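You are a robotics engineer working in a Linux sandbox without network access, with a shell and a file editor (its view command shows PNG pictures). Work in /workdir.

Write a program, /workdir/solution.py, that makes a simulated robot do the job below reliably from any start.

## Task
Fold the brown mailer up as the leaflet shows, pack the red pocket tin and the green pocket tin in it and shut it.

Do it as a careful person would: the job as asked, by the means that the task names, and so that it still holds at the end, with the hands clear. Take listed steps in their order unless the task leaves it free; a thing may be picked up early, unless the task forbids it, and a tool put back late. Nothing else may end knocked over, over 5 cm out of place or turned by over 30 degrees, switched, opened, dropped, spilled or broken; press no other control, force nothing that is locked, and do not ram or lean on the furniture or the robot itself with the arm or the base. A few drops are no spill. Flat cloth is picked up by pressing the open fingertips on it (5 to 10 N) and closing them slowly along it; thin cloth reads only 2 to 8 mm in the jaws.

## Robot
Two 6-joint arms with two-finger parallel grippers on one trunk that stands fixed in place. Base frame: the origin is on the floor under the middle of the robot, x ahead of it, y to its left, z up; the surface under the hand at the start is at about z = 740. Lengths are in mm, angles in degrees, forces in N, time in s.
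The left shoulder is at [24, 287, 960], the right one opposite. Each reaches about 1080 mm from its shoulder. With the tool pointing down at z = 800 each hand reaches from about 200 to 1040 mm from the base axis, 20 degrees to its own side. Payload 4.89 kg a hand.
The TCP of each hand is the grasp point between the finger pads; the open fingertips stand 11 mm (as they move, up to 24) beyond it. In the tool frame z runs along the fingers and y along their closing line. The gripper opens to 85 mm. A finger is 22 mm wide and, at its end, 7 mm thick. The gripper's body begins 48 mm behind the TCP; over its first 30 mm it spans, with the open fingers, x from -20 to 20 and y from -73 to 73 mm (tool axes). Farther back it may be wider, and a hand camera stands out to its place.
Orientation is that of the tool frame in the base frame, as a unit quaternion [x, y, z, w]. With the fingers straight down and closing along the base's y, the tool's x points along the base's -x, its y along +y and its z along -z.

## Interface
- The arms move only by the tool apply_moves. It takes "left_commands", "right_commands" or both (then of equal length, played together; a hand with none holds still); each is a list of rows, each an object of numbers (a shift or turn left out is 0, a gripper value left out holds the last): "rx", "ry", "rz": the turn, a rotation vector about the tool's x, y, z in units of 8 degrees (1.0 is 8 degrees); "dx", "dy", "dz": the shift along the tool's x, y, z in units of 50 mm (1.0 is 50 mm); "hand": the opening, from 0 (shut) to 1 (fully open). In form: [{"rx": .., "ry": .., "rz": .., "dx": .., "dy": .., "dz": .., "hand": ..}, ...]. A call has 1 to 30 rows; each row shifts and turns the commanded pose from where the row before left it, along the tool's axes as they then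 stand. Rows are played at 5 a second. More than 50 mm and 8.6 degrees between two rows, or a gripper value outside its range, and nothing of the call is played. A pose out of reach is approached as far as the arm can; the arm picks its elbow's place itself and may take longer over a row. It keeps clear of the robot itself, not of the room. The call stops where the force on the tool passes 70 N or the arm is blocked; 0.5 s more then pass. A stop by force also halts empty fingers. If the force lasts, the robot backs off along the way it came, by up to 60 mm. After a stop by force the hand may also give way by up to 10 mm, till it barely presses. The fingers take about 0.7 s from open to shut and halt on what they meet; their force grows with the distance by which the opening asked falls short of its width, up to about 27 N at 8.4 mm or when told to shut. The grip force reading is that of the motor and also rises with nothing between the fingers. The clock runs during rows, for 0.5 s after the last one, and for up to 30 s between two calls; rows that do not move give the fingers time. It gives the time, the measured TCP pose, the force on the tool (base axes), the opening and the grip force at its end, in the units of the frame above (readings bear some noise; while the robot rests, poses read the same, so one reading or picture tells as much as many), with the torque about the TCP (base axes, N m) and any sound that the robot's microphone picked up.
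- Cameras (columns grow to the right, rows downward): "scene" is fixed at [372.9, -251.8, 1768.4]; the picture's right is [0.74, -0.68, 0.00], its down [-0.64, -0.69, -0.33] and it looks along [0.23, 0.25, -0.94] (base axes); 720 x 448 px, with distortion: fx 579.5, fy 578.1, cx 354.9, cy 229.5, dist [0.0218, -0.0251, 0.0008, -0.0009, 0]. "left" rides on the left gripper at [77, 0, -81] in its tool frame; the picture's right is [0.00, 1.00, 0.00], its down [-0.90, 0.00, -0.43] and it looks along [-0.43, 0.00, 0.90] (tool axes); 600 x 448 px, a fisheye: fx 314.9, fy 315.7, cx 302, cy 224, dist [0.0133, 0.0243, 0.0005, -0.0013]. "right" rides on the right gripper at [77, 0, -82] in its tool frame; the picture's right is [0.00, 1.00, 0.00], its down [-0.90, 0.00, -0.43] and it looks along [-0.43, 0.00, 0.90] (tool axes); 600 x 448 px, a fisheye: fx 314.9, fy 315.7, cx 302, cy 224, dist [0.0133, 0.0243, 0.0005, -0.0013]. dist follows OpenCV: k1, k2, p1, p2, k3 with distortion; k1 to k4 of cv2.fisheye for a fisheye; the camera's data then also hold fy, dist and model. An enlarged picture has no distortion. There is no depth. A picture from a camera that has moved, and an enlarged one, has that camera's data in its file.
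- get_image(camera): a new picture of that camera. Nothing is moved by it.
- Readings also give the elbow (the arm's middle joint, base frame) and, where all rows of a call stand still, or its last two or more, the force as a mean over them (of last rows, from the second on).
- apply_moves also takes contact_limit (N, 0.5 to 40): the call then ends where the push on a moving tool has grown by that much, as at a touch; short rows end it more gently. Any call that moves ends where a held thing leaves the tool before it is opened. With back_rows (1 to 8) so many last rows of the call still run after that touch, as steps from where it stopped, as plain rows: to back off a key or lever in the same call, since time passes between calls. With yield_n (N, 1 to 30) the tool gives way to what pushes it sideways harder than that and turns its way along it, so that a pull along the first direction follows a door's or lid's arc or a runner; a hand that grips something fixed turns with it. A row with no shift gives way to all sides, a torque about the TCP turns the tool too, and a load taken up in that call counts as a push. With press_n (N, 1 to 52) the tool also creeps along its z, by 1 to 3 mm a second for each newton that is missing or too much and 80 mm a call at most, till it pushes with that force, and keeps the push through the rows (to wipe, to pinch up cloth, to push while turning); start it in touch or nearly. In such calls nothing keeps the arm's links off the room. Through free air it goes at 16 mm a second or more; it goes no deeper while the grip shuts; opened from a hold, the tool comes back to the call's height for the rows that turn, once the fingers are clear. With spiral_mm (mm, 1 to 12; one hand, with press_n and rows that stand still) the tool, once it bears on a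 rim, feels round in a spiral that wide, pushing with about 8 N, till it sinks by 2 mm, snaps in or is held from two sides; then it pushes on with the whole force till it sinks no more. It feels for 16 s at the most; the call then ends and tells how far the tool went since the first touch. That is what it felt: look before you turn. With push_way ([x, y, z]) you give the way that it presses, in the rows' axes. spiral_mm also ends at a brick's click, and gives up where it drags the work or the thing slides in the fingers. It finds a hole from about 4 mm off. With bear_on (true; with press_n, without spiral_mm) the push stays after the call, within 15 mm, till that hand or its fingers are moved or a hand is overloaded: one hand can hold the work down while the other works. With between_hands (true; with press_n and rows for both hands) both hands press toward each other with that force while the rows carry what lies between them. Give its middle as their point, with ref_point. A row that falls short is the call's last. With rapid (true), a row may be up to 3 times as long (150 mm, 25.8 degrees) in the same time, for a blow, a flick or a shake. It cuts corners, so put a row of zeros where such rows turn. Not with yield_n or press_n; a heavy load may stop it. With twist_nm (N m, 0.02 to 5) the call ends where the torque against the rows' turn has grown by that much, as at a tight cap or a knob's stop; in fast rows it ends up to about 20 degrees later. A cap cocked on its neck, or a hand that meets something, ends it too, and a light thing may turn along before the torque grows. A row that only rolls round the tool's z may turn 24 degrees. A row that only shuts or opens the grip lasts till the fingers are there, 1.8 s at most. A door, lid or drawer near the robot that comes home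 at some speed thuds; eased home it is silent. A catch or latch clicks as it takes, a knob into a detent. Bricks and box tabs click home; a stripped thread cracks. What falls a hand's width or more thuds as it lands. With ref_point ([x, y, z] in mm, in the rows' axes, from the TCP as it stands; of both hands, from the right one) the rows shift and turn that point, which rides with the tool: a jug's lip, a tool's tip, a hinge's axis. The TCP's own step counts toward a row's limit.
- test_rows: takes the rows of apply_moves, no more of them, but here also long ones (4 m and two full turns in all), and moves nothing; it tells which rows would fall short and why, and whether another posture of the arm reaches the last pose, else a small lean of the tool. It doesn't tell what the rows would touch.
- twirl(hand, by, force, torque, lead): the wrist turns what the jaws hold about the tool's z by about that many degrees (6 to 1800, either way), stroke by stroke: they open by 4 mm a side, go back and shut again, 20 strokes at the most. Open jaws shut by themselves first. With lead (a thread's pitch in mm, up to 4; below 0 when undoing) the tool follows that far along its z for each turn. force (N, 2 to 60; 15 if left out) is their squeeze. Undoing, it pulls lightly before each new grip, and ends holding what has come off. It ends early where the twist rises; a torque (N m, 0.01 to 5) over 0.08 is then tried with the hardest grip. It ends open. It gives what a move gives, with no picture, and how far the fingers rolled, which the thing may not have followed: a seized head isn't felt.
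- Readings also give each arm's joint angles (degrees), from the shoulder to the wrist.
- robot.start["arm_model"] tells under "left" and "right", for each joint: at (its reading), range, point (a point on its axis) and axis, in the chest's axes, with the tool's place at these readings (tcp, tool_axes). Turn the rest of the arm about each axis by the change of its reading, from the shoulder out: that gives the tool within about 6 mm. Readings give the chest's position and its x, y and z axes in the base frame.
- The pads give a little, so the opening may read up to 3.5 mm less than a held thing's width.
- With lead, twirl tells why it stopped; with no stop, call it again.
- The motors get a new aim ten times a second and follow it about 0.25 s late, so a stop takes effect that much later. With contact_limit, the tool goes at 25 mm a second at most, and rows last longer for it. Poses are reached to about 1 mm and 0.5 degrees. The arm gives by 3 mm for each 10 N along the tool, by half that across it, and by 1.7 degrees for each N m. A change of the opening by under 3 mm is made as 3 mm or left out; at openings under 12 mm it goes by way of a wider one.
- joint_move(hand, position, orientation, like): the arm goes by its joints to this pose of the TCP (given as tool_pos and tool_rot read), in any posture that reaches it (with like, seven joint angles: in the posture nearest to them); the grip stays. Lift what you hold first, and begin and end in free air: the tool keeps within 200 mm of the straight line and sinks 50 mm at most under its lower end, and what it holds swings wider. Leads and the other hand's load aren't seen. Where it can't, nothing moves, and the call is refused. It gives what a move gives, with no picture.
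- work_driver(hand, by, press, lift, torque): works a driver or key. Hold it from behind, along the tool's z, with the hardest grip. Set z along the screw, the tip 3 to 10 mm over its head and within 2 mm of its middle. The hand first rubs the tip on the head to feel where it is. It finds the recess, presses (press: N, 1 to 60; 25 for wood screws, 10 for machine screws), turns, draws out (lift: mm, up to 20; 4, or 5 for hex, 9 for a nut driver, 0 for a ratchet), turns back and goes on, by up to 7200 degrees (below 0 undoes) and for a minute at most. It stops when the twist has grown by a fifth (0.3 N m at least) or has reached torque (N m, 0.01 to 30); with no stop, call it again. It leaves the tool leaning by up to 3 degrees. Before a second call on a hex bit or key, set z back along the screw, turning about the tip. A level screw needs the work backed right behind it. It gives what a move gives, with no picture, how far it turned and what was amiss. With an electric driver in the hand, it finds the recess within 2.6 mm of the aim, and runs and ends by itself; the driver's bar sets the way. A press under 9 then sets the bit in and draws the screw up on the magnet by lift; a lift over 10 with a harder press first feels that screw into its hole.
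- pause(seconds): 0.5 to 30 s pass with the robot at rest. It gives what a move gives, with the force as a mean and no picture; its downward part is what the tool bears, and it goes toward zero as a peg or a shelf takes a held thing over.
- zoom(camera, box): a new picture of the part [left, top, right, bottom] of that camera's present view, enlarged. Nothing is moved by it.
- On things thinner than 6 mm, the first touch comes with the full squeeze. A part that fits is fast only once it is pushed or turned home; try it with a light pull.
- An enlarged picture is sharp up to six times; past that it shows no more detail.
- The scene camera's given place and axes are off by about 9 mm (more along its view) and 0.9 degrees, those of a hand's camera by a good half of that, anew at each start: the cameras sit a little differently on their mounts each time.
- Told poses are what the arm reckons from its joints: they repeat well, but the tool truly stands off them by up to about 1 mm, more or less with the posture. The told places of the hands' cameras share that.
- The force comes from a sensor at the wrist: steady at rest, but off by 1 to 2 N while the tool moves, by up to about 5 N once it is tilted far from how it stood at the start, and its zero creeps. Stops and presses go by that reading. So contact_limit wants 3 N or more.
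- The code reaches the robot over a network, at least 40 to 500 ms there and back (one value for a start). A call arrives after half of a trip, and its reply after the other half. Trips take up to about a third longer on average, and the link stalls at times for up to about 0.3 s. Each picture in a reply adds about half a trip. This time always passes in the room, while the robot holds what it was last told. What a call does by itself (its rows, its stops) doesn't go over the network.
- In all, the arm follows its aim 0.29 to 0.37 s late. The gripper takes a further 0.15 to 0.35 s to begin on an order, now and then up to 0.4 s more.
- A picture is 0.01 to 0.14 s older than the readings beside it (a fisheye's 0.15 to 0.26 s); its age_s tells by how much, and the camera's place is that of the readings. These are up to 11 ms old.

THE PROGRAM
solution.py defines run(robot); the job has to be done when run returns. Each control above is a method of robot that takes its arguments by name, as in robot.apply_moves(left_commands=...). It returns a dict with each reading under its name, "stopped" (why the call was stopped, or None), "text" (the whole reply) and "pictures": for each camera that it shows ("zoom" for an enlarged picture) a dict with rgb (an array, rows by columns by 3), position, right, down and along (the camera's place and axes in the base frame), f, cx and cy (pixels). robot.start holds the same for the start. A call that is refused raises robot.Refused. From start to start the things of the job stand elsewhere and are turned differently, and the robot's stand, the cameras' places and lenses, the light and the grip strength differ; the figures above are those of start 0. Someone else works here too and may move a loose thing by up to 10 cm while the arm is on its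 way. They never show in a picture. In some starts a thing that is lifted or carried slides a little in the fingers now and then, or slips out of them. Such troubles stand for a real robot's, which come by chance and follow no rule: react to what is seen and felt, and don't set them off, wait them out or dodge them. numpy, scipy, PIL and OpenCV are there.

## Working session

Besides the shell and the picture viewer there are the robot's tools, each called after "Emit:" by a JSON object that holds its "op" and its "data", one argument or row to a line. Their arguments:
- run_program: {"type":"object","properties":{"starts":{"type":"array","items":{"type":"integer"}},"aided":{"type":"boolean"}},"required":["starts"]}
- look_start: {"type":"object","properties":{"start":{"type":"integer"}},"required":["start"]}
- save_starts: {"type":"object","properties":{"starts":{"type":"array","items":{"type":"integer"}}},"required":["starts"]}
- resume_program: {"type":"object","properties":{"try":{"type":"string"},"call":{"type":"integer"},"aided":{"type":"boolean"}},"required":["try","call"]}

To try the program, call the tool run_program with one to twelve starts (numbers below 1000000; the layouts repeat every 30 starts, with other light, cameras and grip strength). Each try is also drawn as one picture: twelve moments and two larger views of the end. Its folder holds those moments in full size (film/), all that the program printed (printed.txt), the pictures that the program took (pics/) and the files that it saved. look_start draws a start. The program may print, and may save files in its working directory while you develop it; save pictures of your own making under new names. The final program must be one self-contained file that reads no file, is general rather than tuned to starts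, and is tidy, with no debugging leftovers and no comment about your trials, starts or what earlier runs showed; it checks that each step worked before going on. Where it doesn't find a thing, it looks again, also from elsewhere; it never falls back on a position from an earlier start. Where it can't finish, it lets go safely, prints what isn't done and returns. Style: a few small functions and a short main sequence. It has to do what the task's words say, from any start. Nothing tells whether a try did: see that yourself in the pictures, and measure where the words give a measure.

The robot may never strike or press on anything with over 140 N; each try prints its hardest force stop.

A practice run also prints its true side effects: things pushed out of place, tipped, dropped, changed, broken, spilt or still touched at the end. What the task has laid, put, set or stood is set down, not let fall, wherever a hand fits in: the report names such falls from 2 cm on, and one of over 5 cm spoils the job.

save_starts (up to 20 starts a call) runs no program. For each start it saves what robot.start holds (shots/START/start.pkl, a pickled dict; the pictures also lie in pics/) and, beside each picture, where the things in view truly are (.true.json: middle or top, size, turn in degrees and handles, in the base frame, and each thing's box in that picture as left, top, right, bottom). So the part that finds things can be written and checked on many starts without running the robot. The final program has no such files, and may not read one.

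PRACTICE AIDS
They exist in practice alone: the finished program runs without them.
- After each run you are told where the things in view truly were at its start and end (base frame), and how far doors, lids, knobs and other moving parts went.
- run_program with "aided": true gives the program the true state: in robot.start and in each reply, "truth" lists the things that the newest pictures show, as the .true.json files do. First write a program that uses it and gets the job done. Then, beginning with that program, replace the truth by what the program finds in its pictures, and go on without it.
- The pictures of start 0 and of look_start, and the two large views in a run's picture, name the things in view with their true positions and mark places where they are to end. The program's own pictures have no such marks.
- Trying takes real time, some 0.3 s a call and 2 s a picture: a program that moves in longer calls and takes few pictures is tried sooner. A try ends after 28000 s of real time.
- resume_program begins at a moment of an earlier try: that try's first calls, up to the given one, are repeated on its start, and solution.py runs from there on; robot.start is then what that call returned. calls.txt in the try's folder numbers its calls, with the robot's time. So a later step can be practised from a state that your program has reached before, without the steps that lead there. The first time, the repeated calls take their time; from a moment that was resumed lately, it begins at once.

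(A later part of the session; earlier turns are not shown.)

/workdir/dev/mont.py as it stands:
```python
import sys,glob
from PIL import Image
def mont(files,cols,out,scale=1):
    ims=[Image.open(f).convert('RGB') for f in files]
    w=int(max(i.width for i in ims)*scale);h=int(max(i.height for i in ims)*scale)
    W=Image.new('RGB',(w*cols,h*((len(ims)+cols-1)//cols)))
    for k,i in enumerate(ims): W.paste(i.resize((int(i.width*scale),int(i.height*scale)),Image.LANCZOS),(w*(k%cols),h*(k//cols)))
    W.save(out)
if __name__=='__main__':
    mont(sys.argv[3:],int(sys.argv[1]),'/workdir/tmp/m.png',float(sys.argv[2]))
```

```bash
cd /workdir; d=runs/039_start8; grep -E "^#(20[5-9]|22[0-3]) " $d/full.txt | sed -E 's/(FE|BE)[lr].-?[0-9]+ //g; s/\[[0-9 ]+\] y-?[0-9]+ //' | cut -c1-170;  grep -E "^#(32[4-9]|33[0-9]|34[0-2]) " $d/full.txt | sed -E 's/(FE|BE)[lr].-?[0-9]+ //g; s/(o|i|w)[LR].[0-9]+ //g' | cut -c1-170; python3 dev/mont.py 3 0.75 $d/v133?.png $d/v267?.png $d/v331?.png
```

```text
#205 roll_side | t0 oL=40 fr=88 ba?87 oR=90 tR=7 iR=6 | L[-1 -1 7] e[2 2 2] w3 R[1 1 0] e[0 2 0] w0
#206 roll_side | t0 oL=40 fr=88 ba=87 oR=90 tR=71 iR=109 | L[1 -1 5] e[2 2 2] w3 R[1 1 0] e[0 3 0] w9
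#207 roll_side | t0 oL=40 fr=88 ba=88 oR=90 tR=82 iR=98 | L[0 1 4] e[2 2 2] w3 R[5 -3 34] e[0 4 13] w9
#208 let_go | t0 oL=40 fr=88 ba?88 oR=90 tR=82 iR=98 | L[2 -1 5] e[2 2 2] w3 R[0 0 0] e[0 2 0] w30
#209 let_go | t0 oL=40 fr=88 ba?88 oR=90 tR=82 iR=98 | L[1 -1 0] e[2 2 0] w30 R[0 0 0] e[0 2 0] w30
#220 roll_side | t1 oL=90 fr=88 tL=8 iL=6 ba?88 oR=90 tR=82 iR=98 | L[0 0 0] e[2 2 0] w0 R[-2 1 0] e[0 2 -1] w10
#221 roll_side | t0 oL=90 fr=89 tL=69 iL=110 ba?88 oR=90 tR=82 iR=99 | L[-4 -2 7] e[1 2 2] w10 R[0 1 0] e[1 2 -1] w10
#222 roll_side | t0 oL=90 fr=89 tL=82 iL=99 ba?88 oR=90 tR=82 iR=99 | L[-4 0 32] e[1 4 13] w10 R[0 2 0] e[1 2 -1] w10
#223 let_go | t0 oL=90 fr?89 tL=82 iL=97 ba?88 oR=90 tR=82 iR=99 | L[0 0 -1] e[2 2 1] w30 R[-2 1 0] e[0 2 -1] w10
#324 press | [486 3 741] y-92 t0 fr=90 tL=82 tu=68 ba=90 tR=82 | L[2 -2 1] e[2 2 1] w0 R[0 1 0] e[-1 2 -1] w0
#325 press | [486 3 741] y-92 t0 fr=90 tL=82 tu=68 ba=90 tR=82 | L[2 -3 14] e[1 3 6] w0 R[-1 1 0] e[-1 2 -1] w0
#326 lower_lid | [486 3 741] y-92 t0 fr=90 tL=82 tu=68 ba=90 tR=82 | L[2 -3 16] e[1 3 6] w0 R[1 0 -1] e[-1 1 -1] w0
#327 lower_lid | [483 2 741] y-94 t0 fr=90 tL=82 tu=68 li=38 ba=91 tR=82 | L[1 -3 15] e[1 3 5] w0 R[1 0 0] e[0 2 -1] w0
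#328 step_back | [483 2 741] y-94 t0 fr?90 tL=82 tu=68 li=38 ba?91 tR=82 | L[1 -1 1] e[3 2 1] w0 R[0 1 0] e[0 1 -2] w0
#332 press | [483 2 741] y-94 t0 fr=90 tL=82 tu=68 li=38 ba=91 tR=82 | L[2 -1 0] e[2 3 1] w0 R[0 0 0] e[-1 2 -2] w0
#336 press | [483 2 741] y-94 t0 fr=90 tL=82 tu=68 li=38 ba=91 tR=82 | L[2 -2 0] e[1 2 1] w0 R[0 0 0] e[-1 1 -2] w0
#337 press | [483 2 741] y-94 t0 fr=90 tL=82 tu=68 li=38 ba=91 tR=82 | L[1 -3 16] e[1 2 6] w0 R[0 0 0] e[-1 1 -2] w0
#338 tuck_in | [483 2 742] y-94 t0 fr=90 tL=82 tu=68 li=38 ba=91 tR=82 | L[2 -3 16] e[1 2 6] w0 R[1 0 0] e[-1 2 -1] w65
#339 tuck_in | [483 2 741] y-94 t0 fr=90 tL=82 tu=107 li=65 ba?91 tR=82 | L[1 -3 16] e[1 2 5] w0 R[-2 -1 1] e[0 2 -1] w42
#340 tuck_in | [483 2 741] y-94 t0 fr=89 tL=82 tu=68 li=38 ba=91 tR=82 | L[1 -3 16] e[1 2 6] w0 R[-2 1 0] e[0 2 -1] w66
#341 step_back | [483 2 741] y-94 t0 fr?89 tL=82 tu=68 li=38 ba?91 tR=82 | L[1 -1 1] e[2 2 0] w0 R[-1 1 0] e[-1 2 -2] w0
```

View /workdir/tmp/m.png

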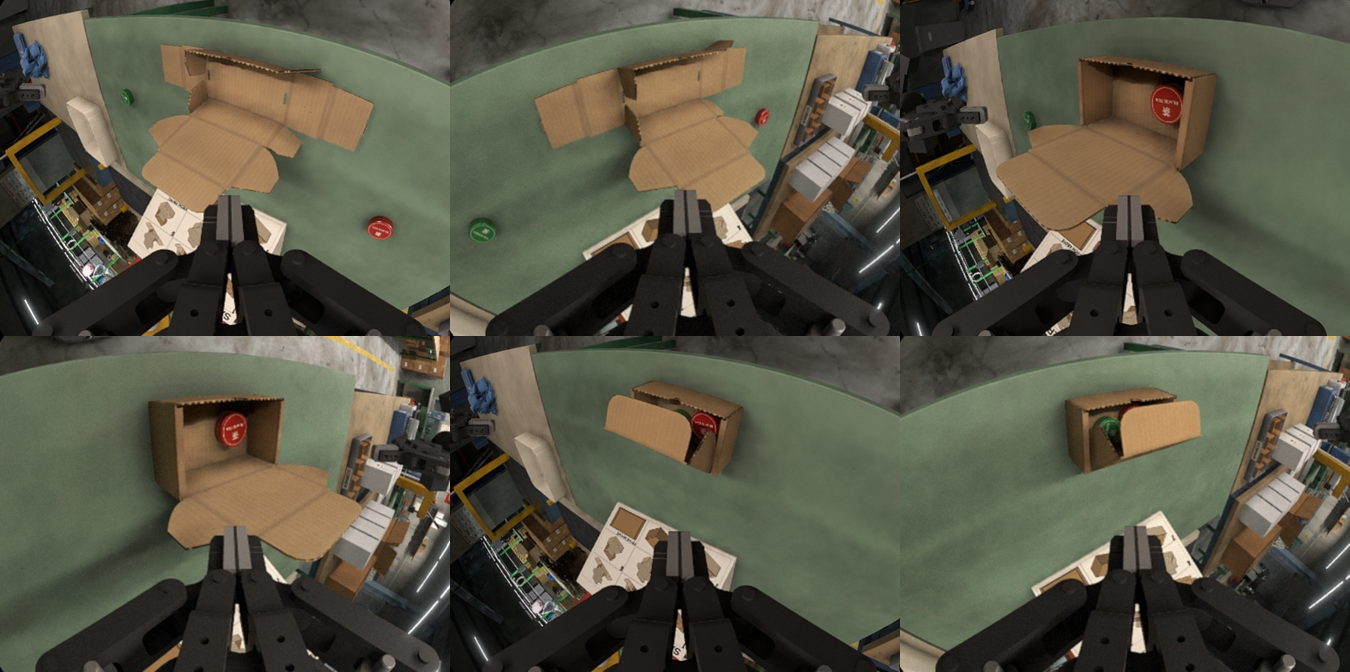

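```bash
cd /workdir; cat dev/b.sh; wc -l dev/src/* dev/*.py; cat dev/src/10_base.py dev/src/20_model.py
```

```text
#!/bin/bash
# usage: b.sh [run call] < tail
cd /workdir; { cat dev/src/*.py; python3 - "$@" <<'P'
import sys,pickle,glob
a=sys.argv[1:]
if not a: print('STATE = None')
else:
    d=glob.glob('runs/'+a[0]+('' if '_' in a[0] else '_*'))[0]; f=glob.glob(d+'/**/states.pkl',recursive=True)
    st=pickle.load(open(f[0],'rb'))[int(a[1])]
    print('STATE = %r'%pickle.dumps(st))
P
cat dev/dbg.py -; } > solution.py; python3 -m py_compile solution.py
  161 dev/src/10_base.py
   86 dev/src/20_model.py
  203 dev/src/30_sight.py
  150 dev/src/40_paths.py
   95 dev/src/50_bench.py
  325 dev/src/60_steps.py
   25 dev/chk.py
  110 dev/dbg.py
   71 dev/geom.py
   70 dev/lib.py
   10 dev/mont.py
  128 dev/steps1.py
   15 dev/tail.py
   26 dev/vis.py
 1475 total
"""Folds a flat roll-end mailer, packs two pocket tins in it and shuts it.

Mailer axes: u to the right, v toward the lid, w up, from the middle of the base panel.
A pose is (position, rotation, opening). Lengths are in mm, angles in degrees.
"""
import contextlib
import copy
import itertools
import re

import cv2
import numpy as np
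from scipy.linalg import block_diag
from scipy.ndimage import map_coordinates
from scipy.spatial.transform import Rotation

TABLE = 740.0
CARD = 2.8
TIN, TIN_HEIGHT = 27.0, 18.0
HAND = {-1: "left", 1: "right"}
SIDES = (1, -1)
FACING = -90.0  # the mailer's yaw with its front wall toward the robot


class Setback(Exception):
    """A move went wrong; the step may be tried again."""


class Unfinished(Exception):
    """A step could not be done."""


# ---------------------------------------------------------------- geometry

def vec(*parts):
    return np.array(parts, float)


def unit(v):
    return np.asarray(v, float) / np.linalg.norm(v)


def sin(degrees):
    return np.sin(np.radians(degrees))


def cos(degrees):
    return np.cos(np.radians(degrees))


def turn(axis, degrees):
    return cv2.Rodrigues(unit(axis) * np.radians(degrees))[0]


def wrap(degrees):
    return (degrees + 180) % 360 - 180


def steps(first, last, step):
    return np.linspace(first, last, int(np.ceil(abs(last - first) / step)) + 1)


U, V, W = np.eye(3)


def tool(lean_u=0, lean_v=0, camera=-V):
    """Tool axes, pointing down, with the wrist leaning over by the two angles."""
    z = -unit([np.tan(np.radians(lean_u)), np.tan(np.radians(lean_v)), 1])
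    x = unit(camera - z * (camera @ z))
    return np.column_stack([x, np.cross(z, x), z])


def finger_length(opening):
    """How far the fingertips stand beyond the TCP."""
    return np.sqrt(57.5 ** 2 - (opening / 2 - 5.7) ** 2) - 33.0


def tips_at(point, axes, opening=0.0):
    """The pose that has the middle between the fingertips at a point."""
    return point - axes[:, 2] * finger_length(opening), axes, opening


def shifted(pose, by, opening=None):
    return pose[0] + by, pose[1], pose[2] if opening is None else opening


def drawn_back(pose, distance, opening=None):
    return shifted(pose, -distance * pose[1][:, 2], opening)


def swung(pose, pivot, axis, degrees):
    rotation = turn(axis, degrees)
    return pivot + rotation @ (pose[0] - pivot), rotation @ pose[1], pose[2]


# ---------------------------------------------------------------- the arms

class Arms:
    """Plays lists of poses (base frame) on the hands, keyed by side: -1 left, 1 right."""

    def __init__(self, robot):
        self.robot = robot
        self.reading, self.clicks, self.astray = robot.start, 0, False
        self.aim = {side: self.pose(side) for side in SIDES}

    def read(self, side, name):
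        return np.array(self.reading[f"{HAND[side]}_{name}"], float)

    def pose(self, side):
        axes = Rotation.from_quat(self.read(side, "tool_rot")).as_matrix()
        return self.read(side, "tool_pos"), axes, min(85.0, float(self.read(side, "grip_width")))

    def path(self, side, poses, step):
        """The poses, with as many between them as the limits of a row ask for."""
        path, (place, axes, _) = [], self.aim[side]
        for to_place, to_axes, opening in poses:
            rotation = Rotation.from_matrix(axes.T @ to_axes).as_rotvec()
            count = int(np.ceil(max(1, np.linalg.norm(to_place - place) / step, np.linalg.norm(rotation) / 0.145)))
            for share in np.arange(1, count + 1) / count:
                path.append((place + share * (to_place - place),
                             axes @ Rotation.from_rotvec(share * rotation).as_matrix(), opening))
            place, axes = to_place, to_axes
        return path

    def row(self, side, pose):
        place, axes, _ = self.aim[side]
        shift = axes.T @ (pose[0] - place) / 50
        rotation = np.degrees(Rotation.from_matrix(axes.T @ pose[1]).as_rotvec()) / 8
        self.aim[side] = pose
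        return dict(zip(("dx", "dy", "dz", "rx", "ry", "rz", "hand"), map(float, [*shift, *rotation, pose[2] / 85])))

    def move(self, ways, step=45, **limits):
        """Moves the hands together. Returns why they stopped early, or None."""
        paths = {side: self.path(side, poses, step) for side, poses in ways.items()}
        held = dict(self.aim)
        count, first = max(map(len, paths.values())), 0
        while first < count:
            last = min(count, first + 30)
            rows = {HAND[side] + "_commands": [self.row(side, path[min(i, len(path) - 1)]) for i in range(first, last)]
                    for side, path in paths.items()}
            self.reading = self.robot.apply_moves(**rows, **limits)
            self.clicks += "click" in str(self.reading.get("heard"))
            why = self.reading["stopped"] or next((key for key in self.reading if "out of reach" in key), None)
            if why:
                self.aim, self.astray = {side: (*self.pose(side)[:2], self.aim[side][2]) for side in SIDES}, True
                if "left the tool" not in why:
                    return why
                last = first + int(re.search(r"row (\d+)", why).group(1))
                paths = {side: [pose] * count for side, pose in held.items()} | paths
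            first = last
        return None

    def realign(self):
        """Rows are relative and a stop leaves their starting pose unsure: a move by the joints makes it exact again."""
        if self.astray:
            for side, (place, axes, _) in self.aim.items():
                with contextlib.suppress(self.robot.Refused):
                    self.reading = self.robot.joint_move(hand=HAND[side], position=place.tolist(),
                                                         orientation=Rotation.from_matrix(axes).as_quat().tolist(),
                                                         like=self.read(side, "joint angles").tolist())
        self.astray = False

# ---------------------------------------------------------------- the mailer

def mirrored(half):
    return half + [(-u, v) for u, v in half[::-1]]


def blank():
    """Panel: (parent, a point of its crease, the crease's axis, outline when flat)."""
    ear = [(85, 54.3), (128, 54.3), (132.4, 59), (132.4, 96.8), (107.8, 111.2), (85, 112.8)]
    wing = [(77, 117.3), (85.5, 118.2), (95.2, 122), (103.8, 127.5), (114.5, 137.5), (122.7, 147.4),
            (131, 159.3), (131, 188), (77, 208.2)]
    panels = {
        "base": (None, (0, 0), (0, 0), mirrored([(88.3, -51.5), (88.3, 51.5)])),
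        "front": ("base", (0, -51.5), (0, -1),
                  mirrored([(4, -104.5), (9, -108.5), (11, -114.8), (85, -114.8), (85, -51.5)])),
        "back": ("base", (0, 51.5), (0, 1), mirrored([(85, 51.5), (85, 114.3)])),
        "lid": ("back", (0, 114.3), (0, 1), mirrored([(77.5, 114.3), (77.5, 214)])),
        "tuck": ("lid", (0, 214), (0, 1),
                 mirrored([(72.5, 214), (72.5, 248), (71, 256.8), (65.5, 265), (58, 269.7), (51, 271)])),
    }
    for side in SIDES:
        for name, parent, crease, outline in (
                ("front ear", "front", 85, [(u, -v) for u, v in ear]),
                ("back ear", "back", 85, ear),
                ("wing", "lid", 77, wing),
                ("outer", "base", 88.3, [(88.3, -51.5), (94, -53.3), (151.3, -53.3), (151.3, 53.3), (94, 53.3), (88.3, 51.5)]),
                ("top", ("outer", side), 151.3, [(151.3, -49.2), (158.2, -48.9), (158.2, 48.9), (151.3, 49.2)]),
                ("inner", ("top", side), 158.2, [(158.2, -48.9), (219.4, -46), (219.4, -8), (222.3, -8),
                                                 (222.3, 8), (219.4, 8), (219.4, 46), (158.2, 48.9)])):
            panels[name, side] = (parent, (side * crease, 0), (side, 0), [(side * u, v) for u, v in outline])
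    return {name: (parent, vec(*point, 0), np.cross([*way, 0], W), np.array(outline, float))
            for name, (parent, point, way, outline) in panels.items()}


PANELS = blank()


class Mailer:
    """Where the mailer lies and how far each of its creases is folded."""

    def __init__(self, x, y, yaw, folds=None):
        self.x, self.y, self.yaw = x, y, yaw
        self.folds = {name: 0.0 for name in PANELS if name != "base"} | (folds or {})

    def folded(self, folds):
        return Mailer(self.x, self.y, self.yaw, self.folds | folds)

    @property
    def axes(self):
        return turn(W, self.yaw)

    @property
    def origin(self):
        return vec(self.x, self.y, TABLE + CARD / 2)

    def placed(self, pose):
        """A pose in the mailer's axes, told in the base frame."""
        return self.origin + self.axes @ pose[0], self.axes @ pose[1], pose[2]

    def local(self, pose):
        return self.axes.T @ (pose[0] - self.origin), self.axes.T @ pose[1], pose[2]

    def squared(self, pose):
        """A pose meant for a mailer that faces the robot, told in the axes of this one."""
        return swung(pose, np.zeros(3), W, FACING - self.yaw)

    def frames(self, folds=None):
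        """For each panel, the rotation and shift that take its flat outline to where it stands."""
        folds, frames = self.folds | (folds or {}), {"base": (np.eye(3), np.zeros(3))}
        for name, (parent, point, crease, _) in PANELS.items():
            if parent:
                (axes, shift), fold = frames[parent], turn(crease, folds[name])
                frames[name] = axes @ fold, shift + axes @ (point - fold @ point)
        return frames

    def panels(self):
        """The same in the base frame, as two arrays."""
        axes, shifts = map(np.array, zip(*self.frames().values()))
        return self.axes @ axes, self.origin + shifts @ self.axes.T

    def outside(self, name, u, v, folds=None):
        """A point of a panel's outer face (given as on the flat blank) and the face's normal."""
        axes, shift = self.frames(folds)[name]
        return shift + axes @ vec(u, v, -CARD / 2), -axes[:, 2]
```

```bash
cd /workdir; cat dev/src/30_sight.py dev/src/40_paths.py
```

```text
# ---------------------------------------------------------------- sight

def outline_samples():
    """Points along the panels' outlines: the panel's number, the place on the flat blank, the way out."""
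    samples = []
    for number, (*_, outline) in enumerate(PANELS.values()):
        sense = np.sign(cv2.contourArea(np.float32(outline), True))
        for start, run in zip(outline, np.roll(outline, -1, 0) - outline):
            count = round(np.linalg.norm(run) / 7)
            samples += [(number, *(start + run * (i + 0.5) / count), 0, *unit([run[1], -run[0], 0]) * sense)
                        for i in range(count)]
    samples = np.array(samples)
    return samples[:, 0].astype(int), samples[:, 1:4], samples[:, 4:]


def panel_map():
    """The number of the panel at each millimetre of the flat blank, counted from (-300, -300)."""
    numbers = np.full((600, 600), 255, np.uint8)
    for number, (*_, outline) in enumerate(PANELS.values()):
        cv2.fillPoly(numbers, [np.int32(np.round(outline + 300))], number)
    return numbers


EDGE_PANEL, EDGE_POINT, EDGE_OUT = outline_samples()
PANEL_MAP = panel_map()


class View:
    """A hand camera's picture, with its colours measured against the table's."""

    def __init__(self, picture, error):
        self.camera, self.error = picture, error
        self.eye = np.array(picture["position"])
        self.axes = np.column_stack([picture[name] for name in ("right", "down", "along")])
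        rgb = cv2.GaussianBlur(np.float32(picture["rgb"]), (0, 0), 0.7)
        gripper = (rgb.max(2) < 70) & (np.arange(len(rgb))[:, None] > 0.55 * len(rgb))
        self.known = 1 - cv2.dilate(np.float32(gripper), np.ones((11, 11)))
        chroma = -np.diff(np.log(rgb + 4), axis=2)
        lit = chroma[rgb.min(2) > 50]
        chroma -= np.median(lit[lit[:, 0] < np.percentile(lit[:, 0], 40)], axis=0)
        self.red, self.yellow = np.float32(chroma.transpose(2, 0, 1)).copy()
        self.light = np.log(rgb.mean(2) + 4)
        self.warm = np.minimum(self.red + 0.55 * self.yellow, 0.45)
        card = (self.warm > 0.25) & (abs(self.yellow - 0.1 - 0.25 * self.red) < 0.2)
        self.card = cv2.GaussianBlur(np.float32(card), (0, 0), 1)

    def corrected(self, error):
        view = copy.copy(self)
        view.error = error.copy()
        return view

    def project(self, points, error=None):
        """Pixels of points in the base frame. The error is the camera's shift and turn on its mount."""
        error = self.error if error is None else error
        local = ((points - self.eye) @ self.axes - error[:3]) @ cv2.Rodrigues(np.radians(error[3:]))[0]
        radius = np.hypot(local[..., 0], local[..., 1]) + 1e-9
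        angle = np.arctan2(radius, local[..., 2])
        scale = angle * np.polyval([*self.camera["dist"][::-1], 1], angle ** 2) / radius
        return local[..., :2] * scale[..., None] * (self.camera["f"], self.camera["fy"]) + (self.camera["cx"], self.camera["cy"])

    @staticmethod
    def at(image, pixels):
        return map_coordinates(image, [pixels[..., 1], pixels[..., 0]], order=1)

    def edges(self, panels):
        """The mailer's edges that this camera can see: panel, point, pixel, way out, and whether no card is behind."""
        axes, shifts = panels
        frames = axes[EDGE_PANEL]
        out = np.einsum("nij,nj->ni", frames, EDGE_OUT)
        places = np.einsum("nij,nj->ni", frames, EDGE_POINT) + shifts[EDGE_PANEL]
        eyes, rays = np.einsum("kij,ki->kj", axes, self.eye - shifts), (places + 4 * out - self.eye) @ axes
        far = -eyes[:, 2:] / rays[..., 2]
        hits = np.clip(eyes[:, None, :2] + far[..., None] * rays[..., :2] + 300.5, 0, 599).astype(int)
        far[PANEL_MAP[hits[..., 1], hits[..., 0]] != np.arange(len(axes))[:, None]] = np.inf
        behind = far.min(0)
        across = np.cross(np.cross(frames[:, :, 2], out), places - self.eye)
        across *= (np.sign((across * out).sum(1)) / np.linalg.norm(across, axis=1))[:, None]
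        face = np.sign((across * frames[:, :, 2]).sum(1))[:, None] * CARD / 2
        places += face * frames[:, :, 2]
        pixels = self.project(places)
        ways = self.project(places + across) - pixels
        ways /= np.linalg.norm(ways, axis=1)[:, None]
        seen = (behind > 1.005) & (self.at(self.known, pixels) > 0.5)
        return EDGE_PANEL[seen], (EDGE_POINT + face * W)[seen], pixels[seen], ways[seen], np.isinf(behind[seen])

    def support(self, panels):
        """For each edge point in view, how well the picture bears it out (-1 to 1)."""
        _, _, pixels, ways, free = self.edges(panels)
        inner, outer = pixels - 3 * ways, pixels + 3 * ways
        card_in, card_out = self.at(self.card, inner), self.at(self.card, outer)
        contrast = np.minimum(abs(self.at(self.light, inner) - self.at(self.light, outer)) / 0.2, 1)
        return np.where(free, 1.5 * card_in - card_out - 0.5, (0.9 * contrast - 0.3) * card_in - 0.7 * (1 - card_in))

    def misfit(self, panels, reach):
        """Edge points, how far along its way out the nearest clear edge lies from each, and its weight."""
        numbers, points, pixels, ways, free = self.edges(panels)
        offsets = steps(-reach, reach, 0.25)
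        probes = pixels[:, None] + offsets[:, None] * ways[:, None]
        warm, light = (self.at(image, probes - ways[:, None]) - self.at(image, probes + ways[:, None])
                       for image in (self.warm, self.light))
        strength = np.where(free[:, None], warm, abs(light)) * self.at(self.card, probes - 2.5 * ways[:, None])
        best = (strength * np.exp(-(offsets / reach) ** 2)).argmax(1)
        weights = np.clip(strength[np.arange(len(best)), best] / 0.2 - 0.2, 0, 1) * np.where(free, 1, 0.3)
        return numbers, points, ways, offsets[best], weights / (1 + (3 * offsets[best] / reach) ** 2)


def support(mailer, views):
    panels = mailer.panels()
    return np.concatenate([view.support(panels) for view in views])


def search_place(mailer, views, spread):
    """Tries the mailer's shape at all places and turns about where it was."""
    axes, shifts = Mailer(0, 0, 0, mailer.folds).panels()
    shape = (np.einsum("nij,nj->ni", axes[EDGE_PANEL], EDGE_POINT - 6 * EDGE_OUT) + shifts[EDGE_PANEL])[::4]
    grid = np.mgrid[-spread:spread:12, -spread:spread:12, :1].reshape(3, -1).T + (mailer.x, mailer.y, 0)
    found = []
    for yaw in range(0, 360, 6):
        points = grid[:, None] + shape @ turn(W, yaw).T
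        cover = sum(view.at(view.card + 0.4 * (1 - view.known), view.project(points)).sum(1) for view in views)
        found.append((cover.max(), *grid[cover.argmax(), :2], yaw))
    return [Mailer(*place, mailer.folds) for _, *place in sorted(found)[-4:]]


def search_folds(mailer, views, names):
    """Tries each named crease through its range, and takes a new angle where the pictures clearly favour it."""
    for name in names:
        if name[0] in ("top", "inner"):
            continue
        if name[0] == "outer":
            side = name[1]
            trials = [{name: fold, ("top", side): bend, ("inner", side): bend}
                      for fold, bend in [(90, 90), *itertools.product(steps(0, 70, 5), steps(0, 70, 10))]]
        else:
            trials = [{name: fold} for fold in (steps(-9, 99, 3) if name in ("back", "front", "lid") else steps(-25, 125, 5))]
        options = [mailer] + [mailer.folded(folds) for folds in trials]
        mailer = max(options, key=lambda option: support(option, views).sum() + 6 * (option is options[0]))
    return mailer


def refine(mailer, views, certainty, loose):
    """Fits the place, the loose creases and the two cameras' errors to the edges; tells how sure the errors then are."""
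    start = np.array([*views[0].error, *views[1].error, mailer.x, mailer.y, mailer.yaw, *map(mailer.folds.get, loose)])
    prior = block_diag(certainty, np.diag([1e-4] * 3 + [0.05] * len(loose)))

    def mailer_of(state):
        return Mailer(*state[12:15], mailer.folds | dict(zip(loose, state[15:])))

    state = start.copy()
    for reach in (7, 5, 4, 3, 3) if loose else (12, 9, 6, 4, 3, 3):
        nudged = np.vstack([state, state + 0.01 * np.eye(len(state))])
        shapes = [mailer_of(other).panels() for other in nudged]
        normal, pull = prior.copy(), prior @ (start - state)
        for view, part in zip(views, (slice(0, 6), slice(6, 12))):
            numbers, points, ways, offsets, weights = view.corrected(state[part]).misfit(shapes[0], reach)
            pixels = np.array([view.project(np.einsum("nij,nj->ni", axes[numbers], points) + shifts[numbers], other[part])
                               for other, (axes, shifts) in zip(nudged, shapes)])
            slopes = ((pixels[1:] - pixels[0]) * ways).sum(2) / 0.01
            normal += slopes * weights @ slopes.T
            pull += slopes @ (weights * offsets)
        state += np.linalg.solve(normal, pull)
    return mailer_of(state), state[:12].reshape(2, 6), np.linalg.inv(np.linalg.inv(normal)[:12, :12])


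def find_edge(views):
    """The x of the table's near edge, where the floor's grey gives way to the table's colour."""
    points = np.mgrid[250:700:2, -450:450:10, TABLE:TABLE + 1].transpose(1, 2, 3, 0)[:, :, 0]
    rise = 0
    for view in views:
        pixels = view.project(points)
        table = view.at(np.float32(np.hypot(view.red, view.yellow) < 0.1), pixels)
        clear = view.at(view.known * (1 - view.card), pixels)
        rise += ((table[8:] - table[:-8]) * clear[8:] * clear[:-8]).sum(1)
    rise = np.convolve(rise, np.ones(7) / 7, "same")
    return points[rise.argmax() + 4, 0, 0] if rise.max() > 15 else None


def find_tin(views, colour, floor, middle, spread):
    """The place of the tin that stands on that floor: a round rim with its colour inside. None if it isn't seen."""
    ring = np.array([(cos(angle), sin(angle), 0) for angle in range(0, 360, 15)])
    tinted = [np.float32(view.red > 0.62 + view.yellow.clip(0) / 2 if colour == "red" else view.red < -0.14) for view in views]

    def tint(places):
        points = places[:, None] + np.vstack([ring[::2] * 24 - 6 * W, ring[::3] * 14])
        return np.max([view.at(mask * view.known, view.project(points)).mean(1) for view, mask in zip(views, tinted)], axis=0)

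    def rim(places):
        total = 0
        for view in views:
            inner, outer = (view.project(places[:, None] + ring * radius) for radius in (TIN - 1.5, TIN + 1.5))
            change = np.hypot(*(view.at(image, inner) - view.at(image, outer) for image in (view.red, view.light)))
            total += (np.tanh(change / 0.3) * view.at(view.known, outer)).mean(1)
        return total

    def around(middle, spread, step):
        return np.mgrid[-spread:spread:step, -spread:spread:step, :1].reshape(3, -1).T + (*middle[:2], floor + TIN_HEIGHT)

    places = around(middle, spread, 8)
    places = np.unique(np.vstack([around(place, 4, 2) for place in places[tint(places) > 0.25]] or [places[:1]]), axis=0)
    places = around(places[(rim(places) + 0.5 * tint(places)).argmax()], 3, 0.5)
    scores = rim(places) + 0.5 * tint(places)
    return places[scores.argmax(), :2], scores.max()

# ---------------------------------------------------------------- paths, in the mailer's axes

# Points on the edges of the shut fingers, in the tool's axes, from the middle of their tips.
FINGERS = np.array([(x * wide, y * thick, -up) for x in (1, -1) for y in (1, 0, -1)
                    for wide, thick, low in ((11, 4.4, 0), (11, 7, 3.5), (7.5, 12, 6.3))
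                    for up in np.arange(low, 42)])


def against(mailer, name, u, v, folds, axes, fingers=FINGERS):
    """The pose in which the shut fingers touch a panel's outer face, their tips over the point (u, v)."""
    frame, shift = mailer.frames(folds)[name]
    points, outline = vec(u, v, 0) + fingers @ axes.T @ frame, PANELS[name][3]
    over = np.all((points[:, :2] >= outline.min(0)) & (points[:, :2] <= outline.max(0)), axis=1)
    return tips_at(shift + frame @ vec(u, v, -CARD / 2 - points[over, 2].max()), axes)


def resting(u, v, w, axes):
    """The pose in which the shut fingers rest on a level face of the card."""
    return tips_at(vec(u, v, w + CARD / 2 - (FINGERS @ axes[2]).min()), axes)


def pinch_pose(side, fold):
    """Takes the front wall from above, near one end."""
    return swung(tips_at(vec(side * 42, -51.5, 36), tool(side * 25, 0, side * U)), vec(0, -51.5, 0), U, 90 - fold)


FL = -30


def front_wall_path(mailer, first, last):
    """The right hand takes the front wall's edge on its flank, then pushes it over with the tips."""
    return [against(mailer, "front", 25, np.interp(fold, (0, 60, 120), (-118, -105, -97)), {"front": fold}, tool(0, FL))
            for fold in steps(first, last, 7)]


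def back_wall_path(mailer, first, last):
    """The right hand swings the lid up by the tuck flap, then slides down to push on the back wall itself."""
    def on(name, u, v, fold):
        axes = tool(np.interp(fold, (60, 120), (60, 35)), np.interp(fold, (70, 120), (0, 22)), W)
        return against(mailer, name, u, v, {"back": fold, "lid": min(5, fold / 3)}, axes)

    path = [on("tuck", 60, 242, fold) for fold in steps(first, min(last, 122), 5)]
    if last > 122:
        path += [on("lid", u, v, 122) for u, v in zip(np.linspace(50, 15, 5), np.linspace(205, 122, 5))]
        path += [on("back", 10, 100, fold) for fold in steps(122, last, 6)]
    return path


def ear_path(mailer, name, first, last):
    end = -1 if name[0] == "front ear" else 1
    axes = tool(name[1] * 55, -8)
    return [against(mailer, name, name[1] * 121, end * 76, {name: fold}, axes) for fold in steps(first, last, 12)]


def side_raise_path(mailer, side, first):
    """Takes the side flap's end on the fingers' back and stands it up against the walls."""
    return [against(mailer, ("inner", side), side * 200, -12,
                    {("outer", side): fold, ("top", side): fold / 12, ("inner", side): fold / 12},
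                    tool(side * np.interp(fold, (30, 90), (45, 15)), -8))
            for fold in steps(first, 90, 7)]


def side_roll_path(mailer, side):
    """One open finger rolls the inner wall over and down; then the jaws close on the double wall."""
    axes, opening = tool(0, -8), 46
    finger = FINGERS[side * (FINGERS @ axes[0]) <= 0]
    over = [against(mailer, ("inner", side), side * np.interp(fold, (15, 90), (202, 197)), -10,
                    {("outer", side): 90, ("top", side): fold / 2, ("inner", side): fold / 2}, axes, finger)
            for fold in steps(15, 90, 12)]
    tips = [pose[0] + axes[:, 2] * finger_length(0) for pose in over] + [vec(side * 46, -10, w) for w in steps(60, 28, 8)]
    path = [tips_at(point + U * side * opening / 2, axes, opening) for point in tips]
    for gap in [*steps(opening, 14, 3.3), 0]:
        low = np.interp(gap, (0, 22, 32, opening), (15, 12, 15, 26))
        path.append(tips_at(vec(side * min(85, 91 - gap / 2), -10, low), axes, gap))
    return path


def gripping(mailer, name, u, v, way, camera, folds=None):
    """The pose that pinches a panel, the tips at (u, v) and the fingers along a way (as on the flat blank)."""
    frame, shift = mailer.frames(folds)[name]
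    z = frame @ unit([*way, 0])
    x = np.cross(frame[:, 2], z)
    x *= np.sign(x @ camera)
    return tips_at(shift + frame @ vec(u, v, 0), np.column_stack([x, np.cross(z, x), z]))


def fold_over_path(mailer, name, u, v, axes, depth, gap, folds=None):
    """One finger swings a flap over its crease at (u, v); the other comes down behind and the jaws close to a gap."""
    parent, _, axis, _ = PANELS[name]
    frame, shift = mailer.frames(folds)[parent]
    crease, out, inward, reach, opening = shift + frame @ vec(u, v, 0), frame @ np.cross(W, axis), frame[:, 2], 41, 47
    pad = [(reach * cos(fold), reach * sin(fold) - 13 * cos(fold), opening) for fold in steps(-6, 90, 12)]
    pad += [(-down, reach, opening) for down in steps(0, depth, 9)[1:]]
    pad += [(-depth, width - 2.5, width) for width in steps(reach + 2, max(gap, 13), 5)]
    path = [tips_at(crease + out * along + inward * (across - width / 2), axes, width) for along, across, width in pad]
    return path + [shifted(path[-1], -inward * (path[-1][2] - max(gap, 6)) / 3, gap)]


def side_wall_pose(side):
    return tips_at(vec(side * 85, -8, 46), tool(0, -40))


def tuck_pose(mailer, fold):
    """The right hand pinches the tuck flap from the side."""
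    return gripping(mailer, "tuck", 52, 246, (-1, 0), mailer.frames({"tuck": fold})["tuck"][0][:, 1], {"tuck": fold})


def tin_pose(u, v, floor, heading, opening=0.0):
    """Holds a tin by the top of its rim. The hand leans toward the heading, counted from the front."""
    return tips_at(vec(u, v, floor + 10), turn(W, heading) @ tool(0, -15), opening)


def lid_path(mailer, first, last):
    return [against(mailer, "lid", 10, 196, {"lid": fold}, tool(np.interp(fold, (0, 60), (55, 25)), np.interp(fold, (0, 60), (25, 0)), U))
            for fold in steps(first, last, 8)]


def roof_pose(mailer, lid, tuck):
    """The open fingertips astride the tuck crease: one on the lid, one on the flap."""
    folds = {"lid": lid, "tuck": tuck}
    on_lid, on_tuck = mailer.outside("lid", 0, 184, folds)[0], mailer.outside("tuck", 0, 250, folds)[0]
    across = unit(on_tuck - on_lid)
    return tips_at((on_lid + on_tuck) / 2, np.column_stack([U, across, np.cross(U, across)]), np.linalg.norm(on_tuck - on_lid))


def view_pose(side, station=0):
    lean_u, lean_v, camera, distance = ((35, -22, -V, 320), (20, -5, side * U, 360), (42, -8, -V, 220))[station]
    axes = tool(side * lean_u, lean_v, camera)
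    return vec(0, 20, 50) - distance * axes[:, 2], axes, 0.0


def cage_pose(blank, corner, heading, play):
    """The shut fingers upright on the table, in the corner between an ear and a side flap (base frame)."""
    axes = turn(W, heading) @ tool()
    room = 12.3 + play
    return blank.placed(tips_at(vec(*corner * (vec(132.4, 53.3) + room), 0.2 - CARD / 2), axes))


def cage_stroke(blank, corner, edge):
    """The places through which a cage can turn the blank: fingers on the table, hands uncrossed, little room taken."""
    places = []
    for yaw in steps(blank.yaw, blank.yaw + wrap(FACING - blank.yaw), 3):
        axes = turn(W, yaw)[:2, :2]
        finger = axes @ np.multiply(corner, (145, 66))
        depth = max(abs(finger[0]) + 12, 82 - 45 * min(0, axes[0, 1]))
        if finger[1] > -52 or depth + max((outline @ axes[0]).max() for *_, outline in PANELS.values()) > 388:
            break
        places.append(Mailer(edge + depth, 0, yaw))
    return places
```

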